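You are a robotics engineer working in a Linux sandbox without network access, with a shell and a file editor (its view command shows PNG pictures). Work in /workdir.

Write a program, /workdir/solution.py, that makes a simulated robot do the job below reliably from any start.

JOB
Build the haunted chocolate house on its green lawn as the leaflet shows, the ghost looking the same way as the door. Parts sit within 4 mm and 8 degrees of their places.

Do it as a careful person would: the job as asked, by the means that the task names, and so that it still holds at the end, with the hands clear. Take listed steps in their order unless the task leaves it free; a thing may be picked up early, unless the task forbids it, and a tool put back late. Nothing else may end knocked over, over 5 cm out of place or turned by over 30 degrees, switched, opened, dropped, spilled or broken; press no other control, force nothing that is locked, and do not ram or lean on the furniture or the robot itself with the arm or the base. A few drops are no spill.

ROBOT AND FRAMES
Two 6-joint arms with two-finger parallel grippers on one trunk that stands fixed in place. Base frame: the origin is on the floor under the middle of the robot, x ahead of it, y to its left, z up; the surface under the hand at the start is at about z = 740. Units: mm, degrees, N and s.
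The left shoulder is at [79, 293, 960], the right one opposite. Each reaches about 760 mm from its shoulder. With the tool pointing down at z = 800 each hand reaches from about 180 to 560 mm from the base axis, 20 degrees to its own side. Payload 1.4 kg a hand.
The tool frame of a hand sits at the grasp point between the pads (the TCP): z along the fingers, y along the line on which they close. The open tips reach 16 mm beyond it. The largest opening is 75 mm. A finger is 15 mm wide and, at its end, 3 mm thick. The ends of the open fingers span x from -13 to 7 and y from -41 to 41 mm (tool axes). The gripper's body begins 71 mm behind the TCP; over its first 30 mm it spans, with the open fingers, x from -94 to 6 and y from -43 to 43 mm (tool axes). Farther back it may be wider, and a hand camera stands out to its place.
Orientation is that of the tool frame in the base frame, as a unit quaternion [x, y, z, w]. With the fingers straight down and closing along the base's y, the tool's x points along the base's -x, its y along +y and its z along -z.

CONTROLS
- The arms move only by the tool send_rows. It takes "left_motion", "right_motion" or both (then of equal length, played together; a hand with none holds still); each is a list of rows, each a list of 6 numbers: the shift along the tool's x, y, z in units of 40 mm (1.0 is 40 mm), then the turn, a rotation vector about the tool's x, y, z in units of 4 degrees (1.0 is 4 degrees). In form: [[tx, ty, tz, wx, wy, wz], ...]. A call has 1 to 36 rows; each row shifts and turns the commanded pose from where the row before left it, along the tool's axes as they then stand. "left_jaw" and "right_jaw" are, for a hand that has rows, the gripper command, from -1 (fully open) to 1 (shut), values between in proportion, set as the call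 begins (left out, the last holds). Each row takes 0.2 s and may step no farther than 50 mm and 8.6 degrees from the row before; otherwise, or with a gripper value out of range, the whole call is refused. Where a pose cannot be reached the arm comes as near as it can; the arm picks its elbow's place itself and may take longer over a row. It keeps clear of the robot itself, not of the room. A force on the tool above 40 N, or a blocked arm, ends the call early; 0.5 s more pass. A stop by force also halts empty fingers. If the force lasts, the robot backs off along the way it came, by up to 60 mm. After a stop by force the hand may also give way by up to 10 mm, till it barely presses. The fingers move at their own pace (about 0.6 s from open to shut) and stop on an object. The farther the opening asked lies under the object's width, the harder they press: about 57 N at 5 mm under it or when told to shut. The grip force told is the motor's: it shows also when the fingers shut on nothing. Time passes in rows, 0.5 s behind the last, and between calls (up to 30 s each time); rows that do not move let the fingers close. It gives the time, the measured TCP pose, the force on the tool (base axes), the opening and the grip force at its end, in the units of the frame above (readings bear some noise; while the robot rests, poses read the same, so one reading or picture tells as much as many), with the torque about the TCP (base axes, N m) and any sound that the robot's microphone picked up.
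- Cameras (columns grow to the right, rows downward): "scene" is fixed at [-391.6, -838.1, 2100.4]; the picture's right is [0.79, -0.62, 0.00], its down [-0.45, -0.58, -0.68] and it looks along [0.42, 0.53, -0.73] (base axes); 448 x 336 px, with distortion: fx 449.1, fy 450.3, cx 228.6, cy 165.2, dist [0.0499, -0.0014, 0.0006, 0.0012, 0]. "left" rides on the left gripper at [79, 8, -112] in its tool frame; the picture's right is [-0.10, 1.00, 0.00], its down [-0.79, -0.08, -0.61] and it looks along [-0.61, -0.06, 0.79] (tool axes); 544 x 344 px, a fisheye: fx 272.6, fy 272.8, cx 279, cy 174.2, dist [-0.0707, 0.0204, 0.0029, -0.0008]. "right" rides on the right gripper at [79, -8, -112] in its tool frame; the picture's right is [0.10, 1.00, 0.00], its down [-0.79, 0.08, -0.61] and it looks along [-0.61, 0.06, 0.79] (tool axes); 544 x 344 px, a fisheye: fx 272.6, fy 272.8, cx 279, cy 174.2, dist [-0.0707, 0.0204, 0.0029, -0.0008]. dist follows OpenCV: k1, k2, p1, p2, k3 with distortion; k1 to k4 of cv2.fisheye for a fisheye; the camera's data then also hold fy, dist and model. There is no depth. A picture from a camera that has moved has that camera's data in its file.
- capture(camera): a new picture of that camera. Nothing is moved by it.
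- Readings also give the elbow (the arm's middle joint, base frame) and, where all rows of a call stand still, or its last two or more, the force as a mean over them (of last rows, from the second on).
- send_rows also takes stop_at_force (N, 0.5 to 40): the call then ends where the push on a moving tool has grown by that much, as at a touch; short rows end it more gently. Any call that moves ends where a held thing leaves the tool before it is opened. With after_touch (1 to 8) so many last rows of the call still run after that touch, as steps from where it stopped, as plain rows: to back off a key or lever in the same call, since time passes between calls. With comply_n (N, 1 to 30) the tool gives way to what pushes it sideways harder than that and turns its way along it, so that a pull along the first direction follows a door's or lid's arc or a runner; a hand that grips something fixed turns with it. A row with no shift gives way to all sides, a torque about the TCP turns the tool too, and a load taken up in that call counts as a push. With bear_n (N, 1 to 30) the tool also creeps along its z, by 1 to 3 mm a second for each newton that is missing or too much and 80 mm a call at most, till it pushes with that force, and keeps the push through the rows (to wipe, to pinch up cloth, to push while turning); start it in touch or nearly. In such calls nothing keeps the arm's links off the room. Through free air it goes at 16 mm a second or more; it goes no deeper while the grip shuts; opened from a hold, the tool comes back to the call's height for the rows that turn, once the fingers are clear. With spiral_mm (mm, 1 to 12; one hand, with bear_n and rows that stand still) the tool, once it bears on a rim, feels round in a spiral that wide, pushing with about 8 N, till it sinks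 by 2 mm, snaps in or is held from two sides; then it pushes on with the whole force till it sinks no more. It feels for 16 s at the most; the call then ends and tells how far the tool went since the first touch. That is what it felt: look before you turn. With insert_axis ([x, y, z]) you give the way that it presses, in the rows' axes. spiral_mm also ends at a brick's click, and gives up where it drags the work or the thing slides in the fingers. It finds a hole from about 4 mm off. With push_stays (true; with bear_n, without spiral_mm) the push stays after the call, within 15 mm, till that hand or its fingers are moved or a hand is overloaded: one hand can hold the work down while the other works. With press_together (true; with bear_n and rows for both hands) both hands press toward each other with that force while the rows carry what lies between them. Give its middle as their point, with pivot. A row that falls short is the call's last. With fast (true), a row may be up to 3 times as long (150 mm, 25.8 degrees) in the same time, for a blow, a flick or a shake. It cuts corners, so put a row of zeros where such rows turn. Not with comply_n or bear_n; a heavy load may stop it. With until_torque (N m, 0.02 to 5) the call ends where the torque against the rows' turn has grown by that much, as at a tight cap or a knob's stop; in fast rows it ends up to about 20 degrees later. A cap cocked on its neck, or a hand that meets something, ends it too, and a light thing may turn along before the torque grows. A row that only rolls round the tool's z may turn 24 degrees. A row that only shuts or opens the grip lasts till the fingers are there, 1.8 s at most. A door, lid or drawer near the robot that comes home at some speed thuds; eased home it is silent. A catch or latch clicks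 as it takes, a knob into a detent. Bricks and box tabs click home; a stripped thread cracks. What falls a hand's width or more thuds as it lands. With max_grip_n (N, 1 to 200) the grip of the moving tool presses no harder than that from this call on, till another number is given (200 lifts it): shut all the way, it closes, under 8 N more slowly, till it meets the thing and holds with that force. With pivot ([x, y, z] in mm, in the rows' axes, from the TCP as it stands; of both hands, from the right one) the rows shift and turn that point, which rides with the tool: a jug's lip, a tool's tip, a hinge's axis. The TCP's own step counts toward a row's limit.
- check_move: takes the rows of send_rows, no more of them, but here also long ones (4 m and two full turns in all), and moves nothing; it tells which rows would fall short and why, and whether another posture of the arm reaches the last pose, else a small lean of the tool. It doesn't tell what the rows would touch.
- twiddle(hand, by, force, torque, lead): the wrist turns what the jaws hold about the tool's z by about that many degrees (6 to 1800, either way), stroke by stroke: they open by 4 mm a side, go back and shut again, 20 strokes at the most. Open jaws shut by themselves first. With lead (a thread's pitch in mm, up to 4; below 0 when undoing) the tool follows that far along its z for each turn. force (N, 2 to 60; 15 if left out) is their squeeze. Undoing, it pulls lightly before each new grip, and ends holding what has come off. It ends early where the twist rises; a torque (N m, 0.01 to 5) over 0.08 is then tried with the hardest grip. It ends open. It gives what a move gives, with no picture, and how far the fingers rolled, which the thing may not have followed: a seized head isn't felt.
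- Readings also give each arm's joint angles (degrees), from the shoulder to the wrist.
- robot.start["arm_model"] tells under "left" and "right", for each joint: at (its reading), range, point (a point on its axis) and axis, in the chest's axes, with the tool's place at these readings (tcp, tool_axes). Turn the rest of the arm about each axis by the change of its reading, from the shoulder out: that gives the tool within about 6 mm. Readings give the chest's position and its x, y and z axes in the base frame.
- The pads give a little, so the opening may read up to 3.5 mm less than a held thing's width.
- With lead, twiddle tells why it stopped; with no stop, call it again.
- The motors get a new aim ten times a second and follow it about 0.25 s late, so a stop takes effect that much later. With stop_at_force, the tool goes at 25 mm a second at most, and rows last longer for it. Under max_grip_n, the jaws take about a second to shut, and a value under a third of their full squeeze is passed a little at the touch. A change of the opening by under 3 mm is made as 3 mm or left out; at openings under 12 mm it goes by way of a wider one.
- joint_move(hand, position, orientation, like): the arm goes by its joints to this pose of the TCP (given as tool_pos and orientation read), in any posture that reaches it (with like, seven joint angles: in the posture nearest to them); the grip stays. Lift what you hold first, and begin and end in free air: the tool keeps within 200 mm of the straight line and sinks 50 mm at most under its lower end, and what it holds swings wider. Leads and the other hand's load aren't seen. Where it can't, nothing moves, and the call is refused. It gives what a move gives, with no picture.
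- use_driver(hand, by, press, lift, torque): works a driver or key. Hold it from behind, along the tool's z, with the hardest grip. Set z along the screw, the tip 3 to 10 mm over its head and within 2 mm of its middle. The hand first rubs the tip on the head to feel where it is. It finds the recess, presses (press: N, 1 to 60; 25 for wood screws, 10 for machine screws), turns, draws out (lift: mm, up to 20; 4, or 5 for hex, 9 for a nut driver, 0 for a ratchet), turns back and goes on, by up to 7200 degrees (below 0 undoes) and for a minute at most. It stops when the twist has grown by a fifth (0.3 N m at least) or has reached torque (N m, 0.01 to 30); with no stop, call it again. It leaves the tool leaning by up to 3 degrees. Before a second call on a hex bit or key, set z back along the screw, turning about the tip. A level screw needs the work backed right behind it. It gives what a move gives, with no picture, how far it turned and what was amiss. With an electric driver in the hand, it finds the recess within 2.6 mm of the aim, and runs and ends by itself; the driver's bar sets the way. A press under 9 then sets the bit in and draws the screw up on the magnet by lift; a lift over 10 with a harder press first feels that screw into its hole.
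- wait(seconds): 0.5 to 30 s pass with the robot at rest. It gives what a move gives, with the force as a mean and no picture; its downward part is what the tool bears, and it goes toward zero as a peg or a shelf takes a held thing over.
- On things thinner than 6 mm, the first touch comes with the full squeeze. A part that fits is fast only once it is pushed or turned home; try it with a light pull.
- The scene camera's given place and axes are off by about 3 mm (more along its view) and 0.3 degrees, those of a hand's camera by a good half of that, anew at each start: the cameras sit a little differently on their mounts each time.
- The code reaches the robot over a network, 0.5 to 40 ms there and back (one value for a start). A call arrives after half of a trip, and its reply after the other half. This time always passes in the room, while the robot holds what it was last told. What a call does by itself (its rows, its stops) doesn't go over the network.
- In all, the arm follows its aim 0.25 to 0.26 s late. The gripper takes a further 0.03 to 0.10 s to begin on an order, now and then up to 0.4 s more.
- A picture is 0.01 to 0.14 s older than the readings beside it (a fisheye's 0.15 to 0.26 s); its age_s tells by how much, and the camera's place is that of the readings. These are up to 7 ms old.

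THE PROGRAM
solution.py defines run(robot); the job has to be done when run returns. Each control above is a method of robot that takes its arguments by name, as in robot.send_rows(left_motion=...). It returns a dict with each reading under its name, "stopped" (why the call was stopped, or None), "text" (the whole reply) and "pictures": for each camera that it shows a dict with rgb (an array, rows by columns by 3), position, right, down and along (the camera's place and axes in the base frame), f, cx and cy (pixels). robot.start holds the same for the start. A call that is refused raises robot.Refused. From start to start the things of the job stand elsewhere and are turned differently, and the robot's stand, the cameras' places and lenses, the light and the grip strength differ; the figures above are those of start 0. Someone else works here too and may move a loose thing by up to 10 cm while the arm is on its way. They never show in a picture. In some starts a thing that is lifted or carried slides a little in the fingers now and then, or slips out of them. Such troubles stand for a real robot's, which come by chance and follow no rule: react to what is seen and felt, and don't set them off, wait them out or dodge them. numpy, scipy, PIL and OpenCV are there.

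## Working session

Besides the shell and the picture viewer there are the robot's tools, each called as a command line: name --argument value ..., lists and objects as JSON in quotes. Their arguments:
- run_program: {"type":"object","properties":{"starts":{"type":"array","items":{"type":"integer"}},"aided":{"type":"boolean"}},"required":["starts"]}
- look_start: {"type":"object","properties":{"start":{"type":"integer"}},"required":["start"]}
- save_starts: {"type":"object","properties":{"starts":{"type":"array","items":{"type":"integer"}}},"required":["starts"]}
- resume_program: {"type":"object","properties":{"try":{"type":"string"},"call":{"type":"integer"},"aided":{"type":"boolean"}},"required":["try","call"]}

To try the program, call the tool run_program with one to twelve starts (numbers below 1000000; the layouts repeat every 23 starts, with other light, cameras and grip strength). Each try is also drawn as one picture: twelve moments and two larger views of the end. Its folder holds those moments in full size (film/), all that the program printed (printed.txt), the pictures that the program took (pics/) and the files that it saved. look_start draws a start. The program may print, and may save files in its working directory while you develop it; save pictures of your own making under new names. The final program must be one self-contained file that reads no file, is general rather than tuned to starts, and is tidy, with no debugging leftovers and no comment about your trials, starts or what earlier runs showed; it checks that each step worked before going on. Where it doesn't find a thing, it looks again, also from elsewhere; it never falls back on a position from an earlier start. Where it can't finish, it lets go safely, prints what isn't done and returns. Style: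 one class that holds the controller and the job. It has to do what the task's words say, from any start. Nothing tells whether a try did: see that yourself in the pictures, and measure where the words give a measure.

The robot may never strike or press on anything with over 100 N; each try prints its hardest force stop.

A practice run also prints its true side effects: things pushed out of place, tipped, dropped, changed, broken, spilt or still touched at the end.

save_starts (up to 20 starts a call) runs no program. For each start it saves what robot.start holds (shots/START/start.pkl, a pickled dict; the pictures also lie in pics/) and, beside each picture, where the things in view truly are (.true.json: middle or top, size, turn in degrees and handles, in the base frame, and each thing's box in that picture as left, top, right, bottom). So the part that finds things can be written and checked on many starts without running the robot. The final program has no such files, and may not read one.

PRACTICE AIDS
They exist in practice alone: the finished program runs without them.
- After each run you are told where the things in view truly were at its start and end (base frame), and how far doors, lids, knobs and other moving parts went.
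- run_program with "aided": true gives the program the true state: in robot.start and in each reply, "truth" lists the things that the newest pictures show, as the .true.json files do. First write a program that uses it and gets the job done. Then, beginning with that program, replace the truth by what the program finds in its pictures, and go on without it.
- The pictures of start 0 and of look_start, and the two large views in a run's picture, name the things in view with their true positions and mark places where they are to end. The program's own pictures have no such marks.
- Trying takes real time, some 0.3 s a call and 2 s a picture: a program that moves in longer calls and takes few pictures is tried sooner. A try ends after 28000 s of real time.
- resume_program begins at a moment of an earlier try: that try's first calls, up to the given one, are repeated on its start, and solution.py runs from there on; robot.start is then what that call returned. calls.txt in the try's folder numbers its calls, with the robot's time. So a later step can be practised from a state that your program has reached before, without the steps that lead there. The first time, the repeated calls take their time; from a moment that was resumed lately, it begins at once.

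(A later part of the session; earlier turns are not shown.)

```bash
cd /workdir && sed -i 's/Trouble|STOP|DROPPED/Trouble|STOP.*[^e]$|DROPPED/' dl.sh; ./dl.sh 026_start1 026_start5 026_start9 026_start4 026_start8 | grep -v colours | awk '!(/no hand can/ && s++>0 && p==$0){print} {if(/no hand/)p=$0}' | grep -v 'RESCUE.*None' 
```

```text
== 026_start1
26 TAKE lawn left w49 cost 7.2
43 TAKE side wall left w8 cost 6.1
56 DROPPED side wall [490.1 198.4 827.4]
the side wall slipped out
75 SF 1.84 | 0.80 0.34 0.86 0.49 0.24 0.30 0.21 0.24 (array([536. , 188.8, 747.2]), 'tilt 85') [([560.0, 291.0, 780.0], 0), ([537.0, 190.0, 747.0], 85)]
no hand can pick up the side wall
75 RESULT side wall False 10
75 TAKE lawn left w49 cost 6.5
91 TAKE tombstone left w8 cost 6.0
104 DROPPED tombstone [399. 155.8 825.6]
the tombstone slipped out
130 SF 0.90 | 0.31 0.00 0.06 0.07 0.13 0.36 0.16 0.21 False [([410.0, 181.0, 762.0], 0), ([462.0, 271.0, 770.0], 0)]
172 SF 0.57 | 0.51 0.89 0.91 0.52 0.89 0.88 0.38 0.34 (array([409.6, 180.1, 762. ]), 'tilt 1') [([410.0, 181.0, 762.0], 0), ([462.0, 271.0, 770.0], 0)]
172 TAKE lawn right w49 cost 6.5
189 TAKE tombstone left w8 cost 6.3
231 RESULT tombstone True 4
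231 TAKE pumpkin right w39.5 cost 6.4
244 DROPPED pumpkin [397.9 -268.9 879.7]
the pumpkin slipped out
263 SF 2.18 | 0.61 0.49 0.34 0.47 0.47 0.51 0.34 0.48 (array([459.1, -330.6, 760.1]), 'tilt 142') [([459.0, -329.0, 760.0], 142)]
263 RESCUE pumpkin 11.281264392586865 
263 TAKE pumpkin right w39.5 pinch cost 11.3
279 TAKE pumpkin left w39.5 over cost 5.6
337 RESULT pumpkin True 4
== 026_start5
26 TAKE lawn left w49 cost 7.1
42 TAKE side wall left w8 cost 6.2
55 DROPPED side wall [477.1 305.2 887.4]
the side wall slipped out
74 SF 0.98 | 0.84 0.71 0.84 0.71 0.48 0.43 0.33 0.31 (array([497.6, 339.4, 772.1]), 'tilt 1') [([587.0, 418.0, 780.0], 0), ([499.0, 338.0, 772.0], 0)]
74 TAKE side wall left w8 cost 6.0
141 RESULT side wall True 2
141 TAKE tombstone left w8 cost 6.3
155 DROPPED tombstone [505.8 235.1 882. ]
the tombstone slipped out
174 SF 0.69 | 0.00 0.00 0.00 0.00 0.00 0.00 0.00 0.00 False [([612.0, 423.0, 773.0], 90), ([492.0, 447.0, 770.0], 0)]
187 SF 0.14 | 0.33 0.32 0.42 0.28 0.36 0.38 0.28 0.17 False [([612.0, 423.0, 773.0], 90), ([492.0, 447.0, 770.0], 0)]
193 SF 0.14 | 0.16 0.06 0.12 0.14 0.00 0.00 0.06 0.07 False [([612.0, 423.0, 773.0], 90), ([492.0, 447.0, 770.0], 0)]
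232 SF 0.15 | 0.30 0.00 0.33 0.22 0.00 0.00 0.00 0.00 False [([612.0, 423.0, 773.0], 90), ([492.0, 447.0, 770.0], 0)]
the tombstone is not to be seen
253 SF 0.86 | 0.00 0.00 0.00 0.00 0.00 0.00 0.00 0.00 False [([612.0, 423.0, 773.0], 90), ([492.0, 447.0, 770.0], 0)]
266 SF 0.14 | 0.39 0.31 0.38 0.26 0.36 0.31 0.35 0.11 False [([612.0, 423.0, 773.0], 90), ([492.0, 447.0, 770.0], 0)]
272 SF 0.13 | 0.17 0.00 0.00 0.10 0.11 0.12 0.00 0.16 False [([612.0, 423.0, 773.0], 90), ([492.0, 447.0, 770.0], 0)]
311 SF 0.16 | 0.25 0.60 0.00 0.00 0.00 0.00 0.00 0.00 False [([612.0, 423.0, 773.0], 90), ([492.0, 447.0, 770.0], 0)]
the tombstone is not to be seen
314 RESULT tombstone False 13
314 TAKE pumpkin left w39.5 cost 6.5
327 DROPPED pumpkin [447.4 278. 862.6]
the pumpkin slipped out
346 SF 2.33 | 0.69 0.57 0.52 0.57 0.57 0.50 0.52 0.51 (array([563.3, 336.3, 764.8]), 'tilt 166') [([564.0, 334.0, 765.0], 13)]
346 RESCUE pumpkin 10.181882953883873 
346 TAKE pumpkin left w39.5 pinch cost 10.2
362 TAKE pumpkin right w39.5 over cost 6.9
the pumpkin is not where it was
376 TAKE pumpkin right w39.5 over cost 7.4
the pumpkin is not where it was
390 TAKE pumpkin right w39.5 over cost 5.6
424 TAKE pumpkin right w39.5 cost 7.9
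the pumpkin is not where it was
430 TAKE pumpkin right w39.5 cost 7.9
the pumpkin is not where it was
439 TAKE pumpkin right w39.5 cost 7.9
the pumpkin is not where it was
445 TAKE pumpkin right w39.5 cost 7.9
the pumpkin is not where it was
451 RESULT pumpkin False 10
== 026_start9
26 TAKE side wall left w8 cost 6.1
39 DROPPED side wall [429.6 232.4 829.1]
the side wall slipped out
63 SF 1.96 | 0.77 0.83 0.21 0.43 0.51 0.16 0.26 0.55 (array([400.8, 247.1, 755.2]), 'tilt 74') [([440.0, 348.0, 780.0], 0), ([402.0, 242.0, 754.0], 72)]
63 RESULT side wall False 10
63 TAKE tombstone left w8 cost 6.0
76 DROPPED tombstone [335.9 313.8 829.2]
the tombstone slipped out
86 TAKE tombstone left w8 cost 6.0
the fingers missed the tombstone
97 TAKE tombstone left w30 cost 6.3
the arm was stopped
105 TAKE tombstone left w30 cost 6.3
the fingers missed the tombstone
117 TAKE tombstone left w8 cost 6.6
the fingers missed the tombstone
129 TAKE tombstone left w8 cost 6.8
the fingers missed the tombstone
141 TAKE tombstone left w30 cost 7.1
the fingers missed the tombstone
153 TAKE tombstone left w8 cost 7.4
the fingers missed the tombstone
165 TAKE tombstone left w8 cost 7.5
the fingers missed the tombstone
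177 TAKE tombstone left w30 cost 8.0
the fingers missed the tombstone
189 RESULT tombstone False 10
189 TAKE pumpkin right w39.5 cost 7.2
204 DROPPED pumpkin [431.7 -21.4 814.6]
the pumpkin slipped out
223 SF 2.25 | 0.56 0.55 0.81 0.54 0.39 0.30 0.48 0.36 (array([610.1, -107.6, 760. ]), 'tilt 81') [([609.0, -113.0, 759.0], 82)]
no hand can pick up the pumpkin
223 RESULT pumpkin False 10
== 026_start4
26 TAKE lawn left w49 cost 6.2
42 TAKE tower right w40 cost 6.4
56 DROPPED tower [343.2 91.3 832.4]
the tower slipped out
82 SF 0.94 | 0.60 0.58 0.37 0.35 0.45 0.43 0.33 0.31 (array([346.8, -75.7, 761.7]), 'tilt 90') [([345.0, -85.0, 760.0], 90)]
82 TAKE tower right w40 cost 9.2
123 RESULT tower True 2
123 TAKE spire left w46 cost 8.9
137 DROPPED spire [276.1 76.5 907.6]
the spire slipped out
157 SF 1.74 | 0.64 0.42 0.39 0.40 0.35 0.42 0.34 0.43 (array([388.4, -117.9, 759. ]), 'tilt 108') [([387.0, -128.0, 755.0], 115)]
157 RESCUE spire 8.596822091854639 
157 TAKE spire right w46 pinch cost 8.6
the spire slipped out
186 SF 2.00 | 0.91 0.34 0.35 0.36 0.39 0.34 0.32 0.38 (array([389.2, -120.3, 755. ]), 'tilt 114') [([388.0, -131.0, 755.0], 115)]
186 RESCUE spire 8.441103988605231 
186 TAKE spire left w46 pinch cost 8.4
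203 TAKE spire right w46 over cost 4.3
the spire is not where it was
214 TAKE spire right w46 over cost 4.7
the spire is not where it was
222 TAKE spire right w46 over cost 5.3
the spire is not where it was
242 TAKE spire right w46 over cost 6.9
301 RESULT spire True 9
301 TAKE ghost left w31 cost 9.1
the ghost is not where it was
315 TAKE ghost left w31 cost 9.1
the ghost is not where it was
328 TAKE ghost left w31 cost 8.8
341 DROPPED ghost [284. 17.3 968. ]
the ghost slipped out
365 SF 0.87 | 0.25 0.29 0.28 0.27 0.25 0.23 0.29 0.26 False [([81.0, -283.0, 15.0], 97)]
381 SF 0.09 | 0.01 0.01 0.01 0.04 0.20 0.23 0.01 0.03 False [([81.0, -283.0, 15.0], 97)]
396 SF 2.69 | 0.06 0.00 0.02 0.01 0.02 0.00 0.02 0.10 False [([81.0, -283.0, 15.0], 97)]
410 SF 1.82 | 0.00 0.03 0.06 0.05 0.05 0.03 0.15 0.02 False [([81.0, -283.0, 15.0], 97)]
424 SF 1.50 | 0.05 0.07 0.02 0.03 0.09 0.18 0.01 0.01 False [([81.0, -283.0, 15.0], 97)]
428 SF 0.18 | 0.00 0.00 0.00 0.00 0.00 0.00 0.00 0.00 False [([81.0, -283.0, 15.0], 97)]
452 SF 0.26 | 0.15 0.12 0.11 0.07 0.27 0.15 0.16 0.05 False [([81.0, -283.0, 15.0], 97)]
459 SF 0.25 | 0.26 0.29 0.28 0.27 0.18 0.28 False [([81.0, -283.0, 15.0], 97)]
the ghost is not to be seen
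492 SF 0.24 | 0.08 0.13 0.03 0.09 0.04 0.08 0.13 0.01 False [([81.0, -283.0, 15.0], 97)]
505 SF 0.23 | 0.03 0.14 0.11 0.14 0.08 0.09 0.11 0.06 False [([81.0, -283.0, 15.0], 97)]
517 SF 0.09 | 0.36 0.40 0.37 0.41 0.36 0.25 0.37 0.46 False [([81.0, -283.0, 15.0], 97)]
520 SF 0.25 | 0.00 0.00 0.00 0.20 0.00 0.08 0.00 0.00 False [([81.0, -283.0, 15.0], 97)]
534 SF 1.69 | 0.01 0.00 0.02 0.00 0.11 0.06 0.06 0.05 False [([81.0, -283.0, 15.0], 97)]
548 SF 1.52 | 0.00 0.01 0.00 0.03 0.00 0.04 0.01 0.01 False [([81.0, -283.0, 15.0], 97)]
552 SF 0.17 | 0.00 0.00 0.00 0.00 0.00 0.00 0.00 0.00 False [([81.0, -283.0, 15.0], 97)]
574 SF 0.19 | 0.11 0.10 0.13 0.13 0.09 0.09 0.11 0.08 False [([81.0, -283.0, 15.0], 97)]
581 SF 0.25 | 0.29 0.12 0.28 0.33 0.29 0.32 0.19 0.26 False [([81.0, -283.0, 15.0], 97)]
the ghost is not to be seen
590 RESULT ghost False 15
== 026_start8
26 TAKE tower left w40 cost 7.9
39 DROPPED tower [623.9 88.3 824.2]
the tower slipped out
64 SF 1.05 | 0.80 0.77 0.45 0.38 0.45 0.20 0.26 0.19 (array([626.8, -1.5, 800.2]), 'tilt 0') [([625.0, -4.0, 799.0], 0)]
64 TAKE lawn left w49 cost 6.8
the lawn is not where it was
75 TAKE tower left w40 cost 7.8
149 RESULT tower True 3
149 TAKE spire left w46 cost 9.7
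163 DROPPED spire [494.5 113.7 961.3]
the spire slipped out
182 SF 1.16 | 0.00 0.00 0.16 0.04 0.21 0.15 0.06 0.24 False [([752.0, -57.0, 755.0], 115)]
221 SF 1.82 | 0.47 0.46 0.58 0.19 0.35 0.22 0.18 0.28 (array([737.2, -62. , 760.7]), 'tilt 95') [([752.0, -57.0, 755.0], 115)]
no hand can pick up the spire
221 RESULT spire False 10
221 TAKE ghost right w31 cost 9.5
234 DROPPED ghost [419.7 -193.6 844.1]
the ghost slipped out
253 SF 1.38 | 0.82 0.38 0.43 0.32 0.26 0.37 0.28 0.29 (array([397.2, -209. , 770.2]), 'tilt 0') [([398.0, -214.0, 769.0], 0)]
262 TAKE ghost right w31 cost 10.5
356 RESULT ghost True 2
```

```bash
cd /workdir && ./dl.sh 026_start2 026_start6 026_start10 | grep -v colours | grep -v 'RESCUE.*None' | cut -c1-140 | head -90
```

```text
== 026_start2
26 TAKE moon gable left w8 cost 6.8
39 DROPPED moon gable [526.7 463.4 910.6]
the moon gable slipped out
63 SF 0.58 | 0.29 0.28 0.34 0.40 0.31 0.29 0.33 0.25 False [([502.0, 500.0, 804.0], 32)]
the moon gable is not to be seen
133 SF 0.53 | 0.83 0.38 0.26 0.33 0.23 0.34 0.33 0.26 (array([503.2, 502.8, 802.7]), 'tilt 32') [([502.0, 500.0, 804.0], 32)]
no hand can pick up the moon gable
no hand can pick up the moon gable
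no hand can pick up the moon gable
133 RESULT moon gable False 10
     10 no hand can bring the door gable to its place
133 RESULT door gable False 10
133 TAKE roof left w19 cost 9.1
149 DROPPED roof [506.9 -57.3 929.4]
the roof slipped out
171 SF 1.13 | 0.97 0.96 0.18 0.12 0.22 0.16 0.08 0.18 (array([472.3, -150.9, 786.3]), 'tilt 0') [([472.0, -152.0, 786.0], 0)]
171 TAKE roof left w19 cost 8.9
231 SF 0.92 | 0.89 0.85 0.21 0.16 0.19 0.25 0.09 0.12 (array([437.5, 247.4, 801. ]), 'tilt 0') [([438.0, 246.0, 802.0], 0)]
231 TAKE roof left w19 cost 6.0
298 SF 0.93 | 0.90 0.90 0.11 0.15 0.20 0.06 0.12 0.10 (array([434.7, 246.1, 800.5]), 'tilt 0') [([436.0, 244.0, 802.0], 0)]
298 TAKE roof left w19 cost 6.0
369 SF 0.93 | 0.91 0.12 0.91 0.18 0.08 0.27 0.12 0.25 (array([436.6, 246. , 801.3]), 'tilt 0') [([438.0, 244.0, 802.0], 0)]
369 TAKE roof left w19 cost 6.0
432 SF 0.92 | 0.90 0.14 0.92 0.12 0.20 0.09 0.17 0.14 (array([437.1, 245.4, 800.7]), 'tilt 0') [([438.0, 244.0, 802.0], 0)]
432 TAKE roof left w19 cost 6.0
491 SF 0.92 | 0.88 0.26 0.92 0.14 0.19 0.16 0.19 0.14 (array([438. , 245.7, 801.2]), 'tilt 0') [([439.0, 244.0, 802.0], 0)]
491 TAKE roof left w19 cost 6.0
554 SF 0.92 | 0.92 0.92 0.13 0.12 0.16 0.21 0.19 0.23 (array([435.3, 243.7, 800.8]), 'tilt 0') [([436.0, 242.0, 802.0], 0)]
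554 TAKE roof left w19 cost 6.0
621 SF 0.91 | 0.90 0.29 0.87 0.17 0.16 0.12 0.20 0.20 (array([434.1, 246. , 802. ]), 'tilt 0') [([435.0, 244.0, 802.0], 0)]
621 TAKE roof left w19 cost 6.0
688 SF 0.91 | 0.90 0.12 0.93 0.10 0.15 0.15 0.25 0.07 (array([439.1, 246.1, 800.8]), 'tilt 0') [([440.0, 244.0, 802.0], 0)]
688 TAKE roof left w19 cost 6.0
755 SF 0.91 | 0.92 0.12 0.93 0.18 0.23 0.15 0.19 0.18 (array([437.7, 246.2, 801.2]), 'tilt 0') [([439.0, 244.0, 802.0], 0)]
755 RESULT roof False 10
== 026_start6
26 TAKE lawn left w49 cost 6.3
42 TAKE moon gable left w8 cost 6.2
55 DROPPED moon gable [528.3 243.5 828.7]
the moon gable slipped out
74 SF 1.91 | 0.67 0.64 0.67 0.28 0.23 0.67 0.24 0.21 (array([595.2, 237.7, 755.6]), 'tilt 87') [([597.0, 236.0, 752.0], 95)]
74 RESCUE moon gable 13.2055476040327 
74 TAKE moon gable left w61.3 pinch sink cost 13.2
the moon gable is not where it was
no hand can pick up the moon gable
no hand can pick up the moon gable
no hand can pick up the moon gable
no hand can pick up the moon gable
no hand can pick up the moon gable
no hand can pick up the moon gable
no hand can pick up the moon gable
no hand can pick up the moon gable
87 RESULT moon gable False 10
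87 TAKE door gable left w8 cost 6.1
100 DROPPED door gable [488.8 293.7 827.7]
the door gable slipped out
119 SF 0.37 | 0.81 0.34 0.84 0.43 0.42 0.36 0.32 0.41 (array([499.9, 399.5, 816.5]), 'tilt 0') [([500.0, 398.0, 817.0], 0)]
119 TAKE door gable left w8 cost 6.1
156 RESULT door gable True 2
156 TAKE roof right w19 cost 9.0
170 DROPPED roof [580.4 3.5 904.8]
the roof slipped out
191 SF 106.29 | 0.03 0.00 0.04 0.07 0.14 0.11 0.90 0.13 (array([616.4, -97.9, 786.9]), 'tilt 0') [([618.0, -98.0, 786.0], 0)]
191 TAKE roof right w19 cost 9.1
254 SF 0.99 | 0.11 0.25 0.15 0.82 0.25 0.16 0.22 0.68 (array([458.3, 148.2, 824.7]), 'tilt 31') [([460.0, 147.0, 824.0], 31)]
254 TAKE roof left w19 cost 6.9
317 SF 1.00 | 0.21 0.12 0.17 0.51 0.17 0.18 0.12 0.24 (array([457.9, 145.9, 823.8]), 'tilt 30') [([460.0, 145.0, 824.0], 30)]
317 TAKE roof left w19 cost 6.9
380 SF 1.00 | 0.07 0.12 0.16 0.23 0.11 0.17 0.82 0.15 (array([458. , 147.3, 823.7]), 'tilt 31') [([460.0, 146.0, 824.0], 30)]
380 TAKE roof left w19 cost 6.9
447 SF 1.00 | 0.12 0.20 0.15 0.11 0.16 0.12 0.07 0.24 False [([459.0, 144.0, 824.0], 30)]
464 SF 0.81 | 0.12 0.33 0.22 0.08 0.20 0.16 0.16 0.12 False [([459.0, 144.0, 824.0], 30)]
481 SF 1.16 | 0.15 0.16 0.11 0.14 0.07 0.74 0.16 0.06 (array([457.1, 145. , 823.5]), 'tilt 30') [([459.0, 144.0, 824.0], 30)]
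481 TAKE roof left w19 cost 6.8
544 SF 1.00 | 0.12 0.19 0.63 0.13 0.24 0.28 0.82 0.17 (array([458.2, 147.4, 823.5]), 'tilt 30') [([460.0, 146.0, 824.0], 30)]
544 TAKE roof left w19 cost 6.9
619 SF 0.98 | 0.12 0.17 0.17 0.12 0.66 0.10 0.19 0.26 (array([459.1, 149. , 824.4]), 'tilt 31') [([461.0, 147.0, 824.0], 31)]
619 TAKE roof left w19 cost 6.9
682 SF 1.00 | 0.11 0.12 0.09 0.82 0.16 0.25 0.26 0.15 (array([458.4, 148.3, 823.9]), 'tilt 31') [([460.0, 147.0, 824.0], 30)]
682 TAKE roof left w19 cost 6.9
745 SF 1.00 | 0.08 0.17 0.10 0.12 0.17 0.19 0.24 0.31 False [([460.0, 146.0, 824.0], 30)]
762 SF 0.78 | 0.09 0.26 0.15 0.10 0.15 0.25 0.13 0.25 False [([460.0, 146.0, 824.0], 30)]
779 SF 1.14 | 0.17 0.12 0.20 0.75 0.06 0.16 0.26 0.27 (array([458.3, 146.6, 823.1]), 'tilt 30') [([460.0, 146.0, 824.0], 30)]
779 TAKE roof left w19 cost 6.8
838 SF 1.00 | 0.17 0.16 0.20 0.60 0.14 0.17 0.15 0.81 (array([459.1, 148.2, 823.9]), 'tilt 30') [([461.0, 146.0, 824.0], 30)]
838 RESULT roof False 10
== 026_start10
26 TAKE lawn left w49 cost 6.4
42 TAKE moon gable left w8 cost 6.2
```

```bash
cd /workdir && grep -A12 '^\[66 .*TAKE' runs/026_start0/log.txt | cut -c1-200; ls runs/026_start0/ov0[5-7]*; cat mo.py lk.py | head -70
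```

```text
[66 121.6] TAKE tower right lean 100 [ 0.  0. 55.] w 40 gap 64.0 pinch   cost 7.8
[67 134.9]   play r 19 gap 64.0 lag [-1.1 -0.2 -0. ] [ 0.1  0.2 -0.3] F [-0.5, -0.2, 0.1] 
[69 136.0]   look r lawn:88/251 !towe:36/105 3.1s
Trouble: the tower is not where it was
[70 138.0]   play r 6 gap 75.0 lag [-0.7 -0.4  0.6] [-0.1  0.3  0.2] F [-0.2, 0.2, -0.2] 
[72 139.0]   look r lawn:95/157 side:100/2 side:100/10 door:100/16 moon:100/22 roof:88/57 !towe:39/71 ghos:96/28 2.4s
[72 139.0] seek tower 0.19 0.16 0.16 0.00 False 0.1s
[73 142.7]   play r 13 gap 75.0 lag [-0.5 -0.4 -0. ] [ 0.1  0.1 -0. ] F [0.6, -0.1, -0.3] 
[75 143.7]   look r lawn:86/85 roof:95/94 spir:97/30 ghos:68/31 pump:75/16 3.4s
[75 143.7] seek tower 0.14 0.15 0.22 0.35 False 1.0s
[76 149.3]   play r 22 gap 75.0 lag [ 0.7 -0.   0.2] [ 0.  -0.1 -0.6] F [-0.9, 0.5, -1.2] 
[78 150.4]   look r lawn:80/98 roof:92/73 towe:48/33 ghos:96/28 pump:80/20 2.8s
[78 150.4] seek tower 0.13 0.16 0.22 0.24 False 0.5s
runs/026_start0/ov052.jpg
runs/026_start0/ov055.jpg
runs/026_start0/ov059.jpg
runs/026_start0/ov062.jpg
runs/026_start0/ov066.jpg
runs/026_start0/ov069.jpg
runs/026_start0/ov072.jpg
runs/026_start0/ov075.jpg
runs/026_start0/ov078.jpg
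# montage of overlays: python3 mo.py x0 y0 x1 y1 cols RUN:n,n ...   (coordinates in picture pixels)
import sys,cv2,numpy as np
x0,y0,x1,y1,c=map(int,sys.argv[1:6]);ims=[]
for spec in sys.argv[6:]:
    run,ns=spec.split(':')
    for n in ns.split(','):
        im=cv2.imread('runs/%s/ov%03d.jpg'%(run,int(n)))[2*y0:2*y1,2*x0:2*x1].copy();cv2.putText(im,run[-3:]+' '+n,(3,16),0,.6,(255,255,255),2);ims.append(im)
ims+=[ims[0]*0]*(-len(ims)%c)
cv2.imwrite('/tmp/m.png',np.vstack([np.hstack(ims[k:k+c]) for k in range(0,len(ims),c)]))
# offline replay of one look: python3 lk.py RUN N [x0 y0 x1 y1 scale]
import pickle,sys,json,glob
src=''.join(open(f'src/{f}.py').read() for f in ('p1','p2','p3','p4','dev'))
open('/tmp/sol_lk.py','w').write(src); exec(compile(src,'/tmp/sol_lk.py','exec'))
from PIL import Image
def pics(run): return sorted(glob.glob(f'runs/{run}/pics/*.png'),key=lambda f:int(os.path.basename(f).split('_')[0]))
def picture(run,n):
    log=pickle.load(open(f'runs/{run}/calls.pkl','rb'))
    caps=[c for c in log if c[1]=='capture']
    k=[c[0] for c in caps].index(n); cam=caps[k][2]['camera']
    files=pics(run)
    files=files[len(files)-len(caps):]
    d=json.load(open(files[k][:-4]+'.json')); d['rgb']=np.array(Image.open(files[k]).convert('RGB'))
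    last=[c for c in log if c[0]<n and c[1]!='capture']
    return cam,d,(last[-1][3] if last else None),caps[k][3]
class R:
    Refused=ValueError
    def __init__(s,run,n):
        s.cam,s.pic,s.last,s.cap=picture(run,n)
        s.start=pickle.load(open('shots/19/start.pkl','rb'))
    def capture(s,camera): return dict(s.cap,pictures={camera:s.pic})
def load(run,n):
    r=R(run,n);b=Dev(Proxy(r));b.resume(f'runs/{run}/ck{n:03d}_look.pkl');b.robot.n=n-1;b.reply=r.last or b.reply;b.checkpoint=lambda t:None
    return b,b.arms[r.cam]
if __name__=='__main__':
    run,n=sys.argv[1],int(sys.argv[2]);b,arm=load(run,n)
    os.chdir('/tmp');view=b.look(arm)
    a=[int(v) for v in sys.argv[3:]] or [0,0,544,344,2]
    k=a[4];im=draw(view,k)[a[1]*k:a[3]*k,a[0]*k:a[2]*k]
    if len(sys.argv)>3:
        view.fits=[];im=np.hstack([im,draw(view,k)[a[1]*k:a[3]*k,a[0]*k:a[2]*k]])
    cv2.imwrite('/tmp/lk.png',im)
```

```bash
cd /workdir && export OMP_NUM_THREADS=1 OPENBLAS_NUM_THREADS=1 && python3 lk.py 026_start0 69 160 60 400 250 3
```

```text
[69 136.0]   look r lawn:88/251 !towe:36/105 0.3s
```

View /tmp/lk.png

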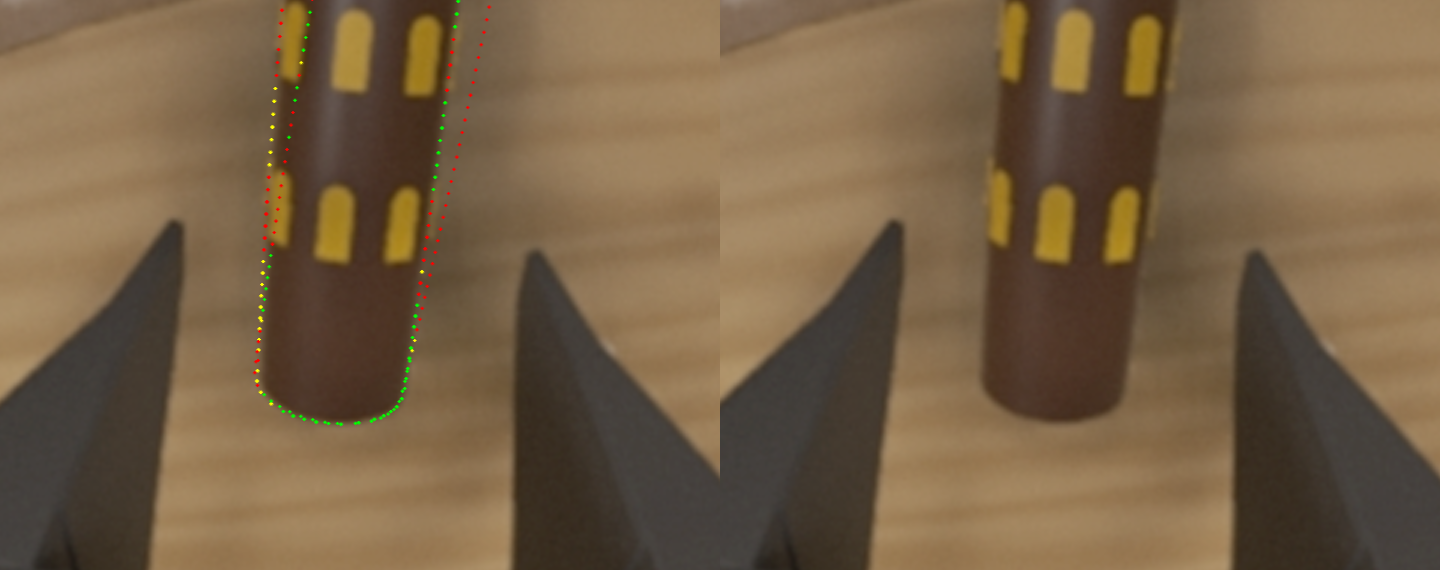

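```bash
cd /workdir && export OMP_NUM_THREADS=1 OPENBLAS_NUM_THREADS=1 && python3 - <<'E'
from ed import F
p=F('p1')
p.sub("TOWER_WINDOWS = 61, 95\n","""def at_tower_windows(points):
    return np.abs(points[:, 2:] - (61, 95)).min(1) < 9


""")
p.sub("colours[(kind == 'tower') & (np.abs(points[:, 2:] - TOWER_WINDOWS).min(1) < 8)]","colours[(kind == 'tower') & at_tower_windows(points)]")
p=F('p2')
p.sub("""            parts.append((np.full(len(points), thing.number), points, pixels, normals, crease, wall,
                          thing.shape.colours[piece], length(apply(pose, points))))
""","""            inner = np.where((thing.kind == 'tower') & at_tower_windows(points), COLOUR['wood'], thing.shape.colours[piece])
            parts.append((np.full(len(points), thing.number), points, pixels, normals, crease, wall, inner,
                          length(apply(pose, points))))
""")
E
for n in 69 72 92 115; do python3 lk.py 026_start0 $n 160 0 400 250 3; done;  python3 lk.py 026_start0 69 160 0 400 220 3
```

```text
[69 136.0]   look r lawn:88/251 !towe:39/83 0.3s
[72 139.0]   look r lawn:95/157 side:100/2 side:100/10 door:100/16 moon:100/22 roof:88/57 !towe:42/55 ghos:96/28 0.3s
[92 195.2]   look r lawn:87/243 !towe:39/83 0.3s
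[115 254.2]   look r lawn:89/246 !towe:40/83 0.2s
[69 136.0]   look r lawn:88/251 !towe:39/83 0.3s
```

View /tmp/lk.png

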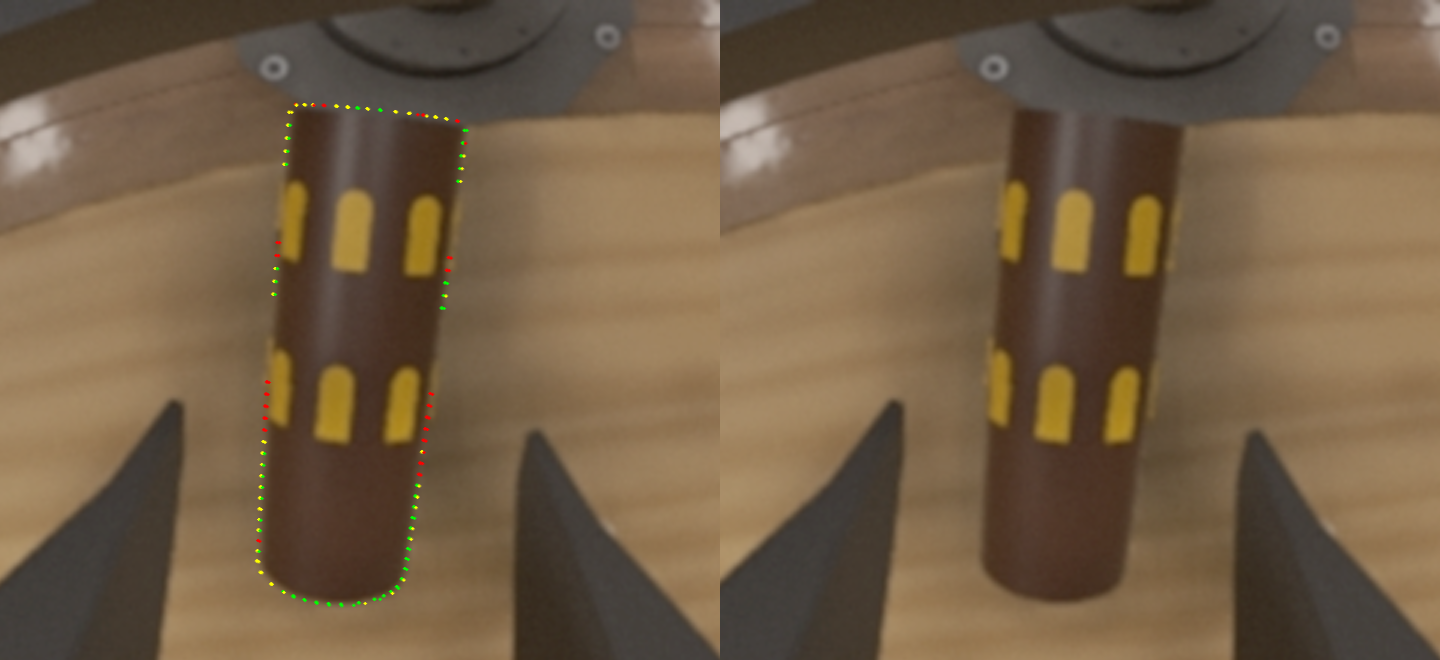

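```bash
cd /workdir && export OMP_NUM_THREADS=1 OPENBLAS_NUM_THREADS=1 && cat > a.py <<'E'
from lk import *
for run,n in (('026_start0',69),('026_start0',62),('026_start0',66),('026_start4',85),('026_start0',29),('026_start7',272)):
    try: b,arm=load(run,n)
    except Exception as e: print(run,n,e);continue
    t=[x for x in b.things if x.kind=='tower'][0]
    if t.pose is None:
        b2,_=load(run,69);t.pose=[x for x in b2.things if x.kind=='tower'][0].pose
    view=b.make_view(arm,b.robot.r.pic)
    b.track(view,b.lawn)
    before=apply(t.pose,t.shape.middle)[0]
    b.loosen(t,spread(4,4,4,3,3,0))
    s=b.fit(view,[t]);s=b.fit(view,[t],False)
    pose=between(b.place(arm.camera),b.place(t))
    print(run,n,'sup %.2f'%s,t.shown,before,apply(t.pose,t.shape.middle)[0],t.pose[:3,2].round(2),'dist %.0f'%length(apply(pose,t.shape.middle)[0]),[x['centre'] for x in b.robot.r.cap['truth'] if 'tower' in x['name']])
    zs=np.arange(0,118.1,1);az=np.radians(np.arange(0,360,3))
    P=np.stack(np.broadcast_arrays(20*np.cos(az),20*np.sin(az),zs[:,None]),-1)
    S=apply(pose,P);N=(P*[1,1,0])@pose[:3,:3].T/20
    w=(-(unit(S)*N).sum(-1)>.4)
    y=sample(view.odds[COLOUR['yellow']],to_pixels(view.lens,S))
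    prof=(y*w).sum(1)/(w.sum(1)+1e-9)
    print('   ',zs[np.flatnonzero(np.diff((prof>.5*prof.max())*1))])
E
python3 a.py
```

```text
026_start0 69 sup 0.78 82 [ 245.3 -145.8  761.1] [ 247.4 -144.1  757.8] [-1.   0.3 -0. ] dist 200 [[241.0, -140.0, 760.0]]
    [ 42.  60.  82. 100.]
026_start0 62 sup 0.48 61 [ 245.2 -145.9  761.1] [ 244.6 -145.3  756.6] [-1.   0.3 -0. ] dist 253 [[241.0, -140.0, 760.0]]
    [41. 59. 81. 99.]
026_start0 66 sup 0.57 69 [ 245.2 -145.9  761.1] [ 243.1 -146.2  762.1] [-1.   0.2  0. ] dist 248 [[241.0, -140.0, 760.0]]
    [44. 61. 82. 99.]
026_start4 85 sup 0.86 49 [346.8 -75.7 761.7] [345.6 -75.5 759.3] [-0.5 -0.8 -0. ] dist 183 [[345.0, -85.0, 760.0]]
    [ 85. 100.]
026_start0 29 29 is not in list
026_start7 272 sup 0.63 49 [461.2   0.1 799. ] [462.2   0.5 797.6] [0. 0. 1.] dist 211 [[466.0, -5.0, 799.0]]
    [ 41.  63.  80. 100.]
```

```bash
cd /workdir && export OMP_NUM_THREADS=1 OPENBLAS_NUM_THREADS=1 && sed -i 's/(61, 95)).min(1) < 9/(51, 91)).min(1) < 10/' src/p1.py && cat > a.py <<'E'
from lk import *
ims=[]
for run,n in (('026_start0',59),('026_start0',62),('026_start0',66)):
    b,arm=load(run,n)
    t=[x for x in b.things if x.kind=='tower'][0]
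    b2,_=load(run,69);t.pose=[x for x in b2.things if x.kind=='tower'][0].pose;t.parent=None
    view=b.make_view(arm,b.robot.r.pic)
    b.track(view,b.lawn)
    b.reset(t,None,t.pose,spread(4,4,4,3,3,0))
    s=b.fit(view,[t]);view.fits=[];s=b.fit(view,[t],False);print(s)
    c=to_pixels(view.lens,apply(between(b.place(arm.camera),b.place(t)),t.shape.middle))[0].astype(int)
    k=3;cut=lambda im:np.pad(im,((300,300),(300,300),(0,0)))[300+(c[1]-75)*k:300+(c[1]+75)*k,300+(c[0]-75)*k:300+(c[0]+75)*k]
    a=cut(draw(view,k));view.fits=[];ims.append(np.vstack([a,cut(draw(view,k))]))
cv2.imwrite('/tmp/lk.png',np.hstack(ims))
E
python3 a.py
```

```text
0.8923076923076924
0.5967741935483871
0.6349206349206349
```

View /tmp/lk.png

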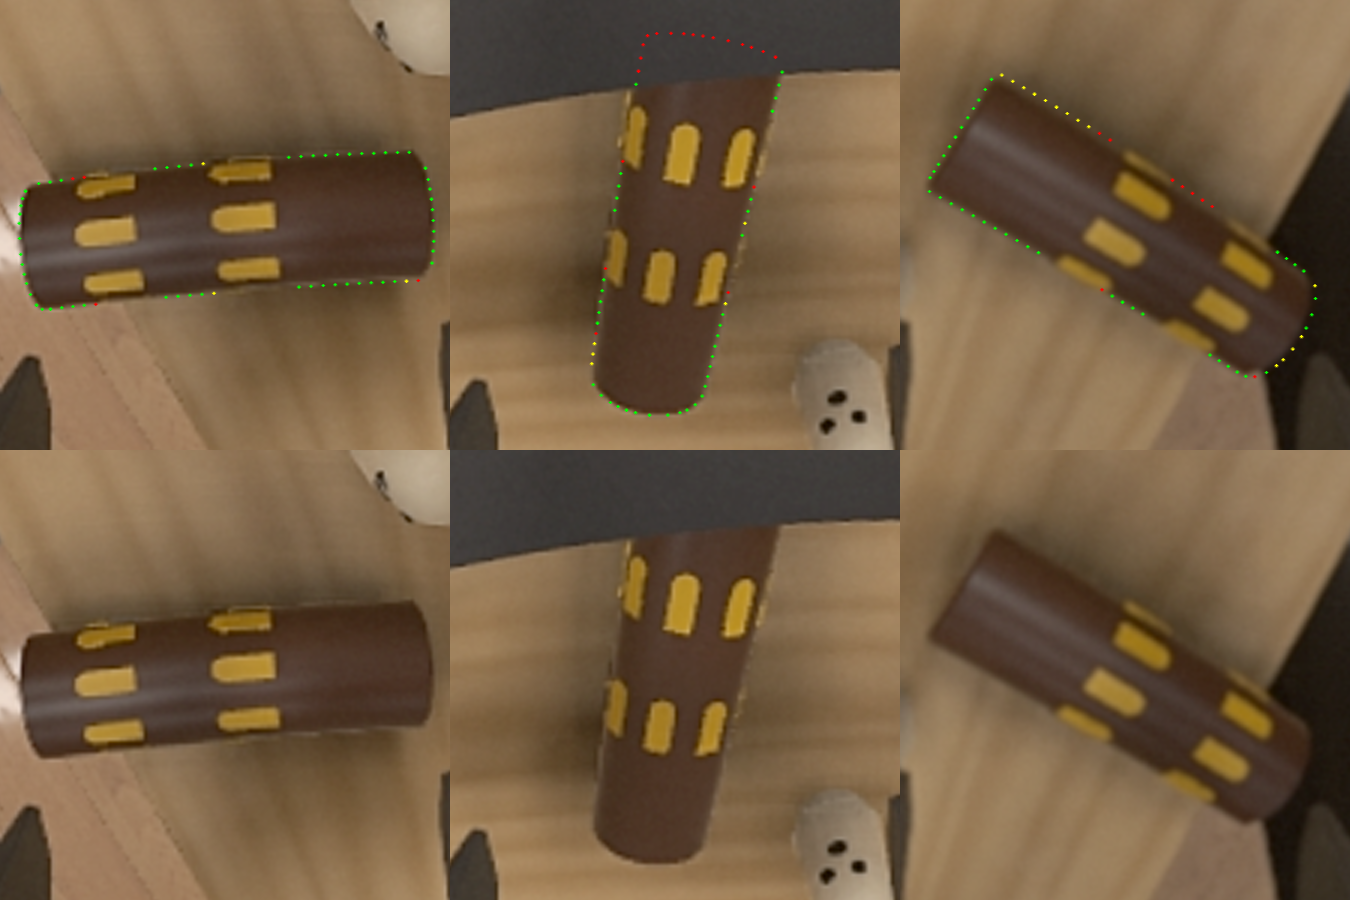

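```bash
cd /workdir && export OMP_NUM_THREADS=1 OPENBLAS_NUM_THREADS=1 && cat fs.py; cat > cv.py <<'E'
# close-up montage around a kind's true centre: cv.py KIND HALF RUN:n,n ...
from lk import *
kind,half=sys.argv[1],int(sys.argv[2]);ims=[];k=max(1,round(120/half))
for spec in sys.argv[3:]:
  run,ns=spec.split(':')
  for n in map(int,ns.split(',')):
    cam,pic,last,cap=picture(run,n);b,arm=load(run,n)
    T=[t for t in cap['truth'] if kind in t['name']];T=sorted(T,key=lambda t:-t['tilt'])
    c=to_pixels(pic,apply(np.linalg.inv(b.place(arm.camera)),np.array(T[0]['centre'],float)))[0].astype(int) if T else np.array([272,172])
    im=cv2.imread('runs/%s/ov%03d.jpg'%(run,n)) if os.environ.get('OV') else cv2.resize((255*(pic['rgb'][:,:,::-1]/255.)**.75).astype(np.uint8),None,fx=2,fy=2,interpolation=cv2.INTER_CUBIC)
    im=np.pad(im,((600,600),(600,600),(0,0)))[600+2*(c[1]-half):600+2*(c[1]+half),600+2*(c[0]-half):600+2*(c[0]+half)]
    im=cv2.resize(im,(300,300),interpolation=cv2.INTER_CUBIC);cv2.putText(im,run[-2:]+' %d'%n,(3,16),0,.6,(255,255,255),2);ims.append(im)
c=min(len(ims),5);ims+=[ims[0]*0]*(-len(ims)%c)
cv2.imwrite('/tmp/m.png',np.vstack([np.hstack(ims[k:k+c]) for k in range(0,len(ims),c)]))
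E
grep -E '^\[(17[5-9]|18[0-9]) .*look' runs/026_start3/log.txt | cut -c1-12; grep -E '^\[(33[5-9]|34[0-9]) .*look' runs/026_start5/log.txt | cut -c1-12;  grep -E '^\[(21[3-9]|22[0-9]) .*look' runs/026_start9/log.txt | cut -c1-12
```

```text
# offline test of the any-pose search: python3 fs.py RUN KIND N1 N2 N3
from lk import *
run,kind=sys.argv[1:3];ns=[int(v) for v in sys.argv[3:]]
b,arm=load(run,ns[-1]);views=[];th=[t for t in b.things if t.kind==kind and (t.pose is None or t.missed or kind in LOOSE)][0]
th.parent=th.pose=None
for n in ns:
    c,a=load(run,n);arm=b.arms[a.hand]
    for h in b.arms: b.follow(b.arms[h],c.arms[h].joints);b.arms[h].gap=c.arms[h].gap
    views.append(b.make_view(arm,c.robot.r.pic))
    for t in (b.lawn,b.block): b.track(views[-1],t)
    views[-1].fits=[]
b.robot.truth=c.robot.r.cap.get('truth')
if b.seek_fallen(th,views):
    ims=[]
    for v in views:
        v.fits=[];b.follow(v.arm,v.joints);b.fit(v,[th]);u=to_pixels(v.lens,apply(between(b.place(v.arm.camera),th.pose),th.shape.middle))[0]
        ims.append(cv2.getRectSubPix(draw(v,3),(400,400),tuple(3*u)))
    cv2.imwrite('/tmp/fs_%s.png'%kind[:4],np.hstack(ims));print(as_step(th.pose),th.pose[:3,2])
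[176 258.7] 
[180 270.8] 
[183 276.0] 
[186 281.6] 
[189 290.1] 
[337 587.3] 
[340 592.4] 
[343 598.6] 
[346 601.9] 
[349 610.5] 
[214 351.6] 
[217 357.6] 
[220 360.7] 
[223 364.2] 
```

```bash
cd /workdir && export OMP_NUM_THREADS=1 OPENBLAS_NUM_THREADS=1 && python3 cv.py pumpkin 45 026_start3:180,183,186,189 026_start5:340,343,346 026_start9:217,220,223
```

```text
(no output)
```

View /tmp/m.png

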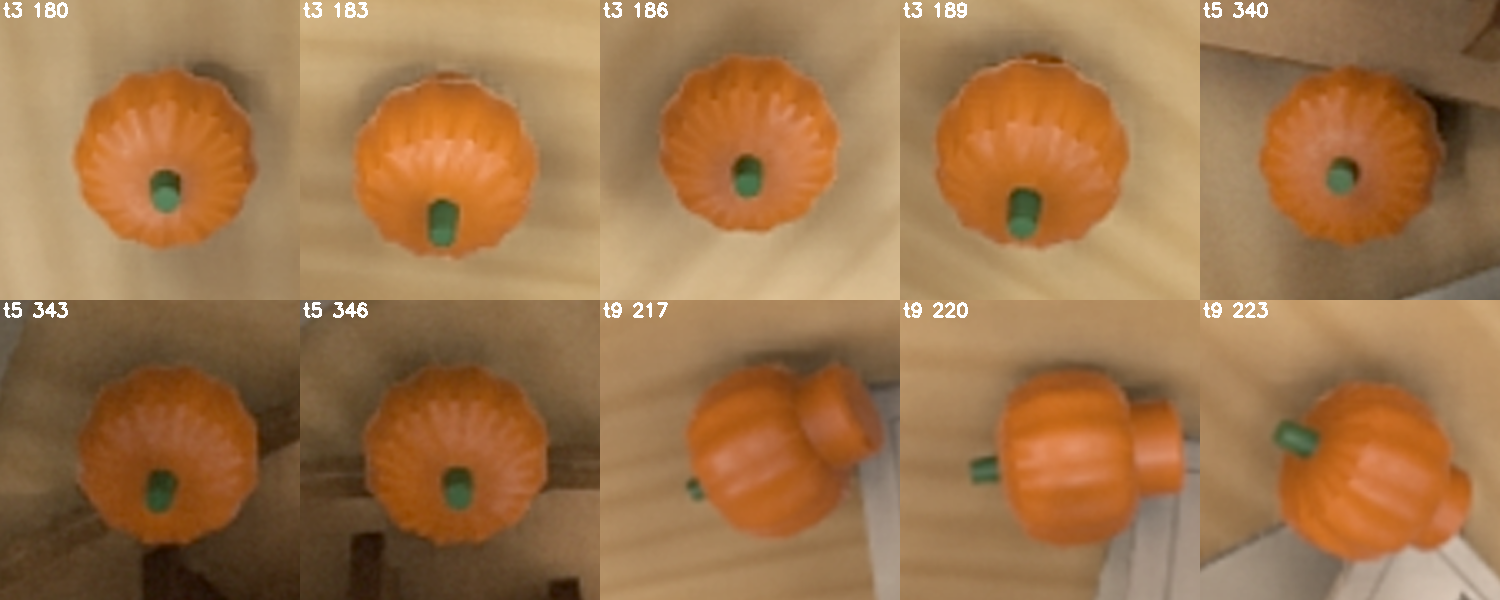

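```bash
cd /workdir && export OMP_NUM_THREADS=1 OPENBLAS_NUM_THREADS=1 && cat > fb.py <<'E'
# batch replay of seek_fallen calls: python3 fb.py PREFIX [kind4] [part i n]
from lk import *
import re
pre=sys.argv[1];only=sys.argv[2] if len(sys.argv)>2 else '-';part=[int(v) for v in sys.argv[3:5]] or [0,1]
cases=[]
for d in sorted(glob.glob(f'runs/{pre}*')):
    looks=[];seen=[];run=d[5:]
    for l in open(d+'/log.txt'):
        m=re.match(r'\[(\d+) [\d.]+\]\s+look',l)
        if m: looks.append(int(m[1]))
        m=re.match(r'\[(\d+) [\d.]+\] seek fallen ([a-z ]+) [-\d]',l)
        if m and (only=='-' or m[2][:4] in only):
            T=eval(l[l.rindex('s [')+2:]); T=[t for t in T if t[0][2]>700]
            key=[tuple(np.round(np.array(t[0])/15)) for t in T]
            if T and (key not in seen or os.environ.get('ALL')): seen.append(key);cases.append((run,m[2],looks[-3:],T))
Dev.say=lambda *a:None
for run,kind,ns,T in cases[part[0]::part[1]]:
    b,arm=load(run,ns[-1]);views=[];th=[t for t in b.things if t.kind==kind and (t.pose is None or t.missed or kind in LOOSE)][0]
    th.parent=th.pose=None
    for n in ns:
        c,a=load(run,n);arm=b.arms[a.hand]
        for h in b.arms: b.follow(b.arms[h],c.arms[h].joints);b.arms[h].gap=c.arms[h].gap
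        views.append(b.make_view(arm,c.robot.r.pic))
        for t in (b.lawn,b.block): b.track(views[-1],t)
    t0=time.time();found=b.seek_fallen(th,views)
    if found:
        m=apply(th.pose,th.shape.middle)[0];t=min(T,key=lambda t:length(m-t[0]));tilt=np.degrees(np.arccos(th.pose[2,2].clip(-1,1)))
        bad=length((m-t[0])[:2])>14 or abs(m[2]-t[0][2])>4 or abs(tilt-t[1])>7
        print(run[4:],kind[:4],ns[-1],'BAD' if bad else 'ok ',m-t[0],'tilt %.0f/%.0f'%(tilt,t[1]),' '.join('%.0f'%(100*v) for v in b.trusts),'%.1fs'%(time.time()-t0),flush=True)
    else: print(run[4:],kind[:4],ns[-1],'NONE',T,' '.join('%.0f'%(100*v) for v in b.trusts),flush=True)
E
cat > fb.sh <<'E'
#!/bin/bash
export OMP_NUM_THREADS=1 OPENBLAS_NUM_THREADS=1
python3 fb.py $1 ${2:--} 0 2 > /tmp/fb0.txt 2>&1 & python3 fb.py $1 ${2:--} 1 2 > /tmp/fb1.txt 2>&1; wait; cat /tmp/fb0.txt /tmp/fb1.txt | sort -k2,2 | sed -E 's/ +/ /g'
E
chmod +x fb.sh; cat > a.py <<'E'
from lk import *
for run,n,px in (('026_start3',189,None),('026_start5',346,None),('026_start9',223,None),('026_start11',161,None),('026_start1',263,None)):
    b,arm=load(run,n);view=b.make_view(arm,b.robot.r.pic)
    sh=shades(view.rgb)-view.table
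    near=cv2.dilate((view.odds[COLOUR['orange']]>.6).astype(np.uint8),np.ones((15,15)))>0
    m=near&(sh[...,1]<-.5)
    print(run,m.sum(),m.any() and (sh[m].mean(0).round(2).tolist(),{c:round(float(view.odds[k][m].mean()),2) for c,k in COLOUR.items() if view.odds[k][m].mean()>.05}))
E
python3 a.py
```

```text
026_start3 106 ([-0.9300000071525574, -0.5699999928474426, -0.07000000029802322], {'green': 0.52, 'moss': 0.15, 'hole': 0.31})
026_start5 141 ([-0.8500000238418579, -0.5899999737739563, -0.11999999731779099], {'green': 0.72, 'moss': 0.09, 'hole': 0.17})
026_start9 183 ([-0.8700000047683716, -0.5699999928474426, -0.009999999776482582], {'green': 0.61, 'moss': 0.08, 'hole': 0.29})
026_start11 41 ([-0.7099999785423279, -0.5400000214576721, -0.019999999552965164], {'green': 0.73, 'hole': 0.22})
026_start1 45 ([-0.7400000095367432, -0.550000011920929, -0.019999999552965164], {'green': 0.74, 'hole': 0.21})
```

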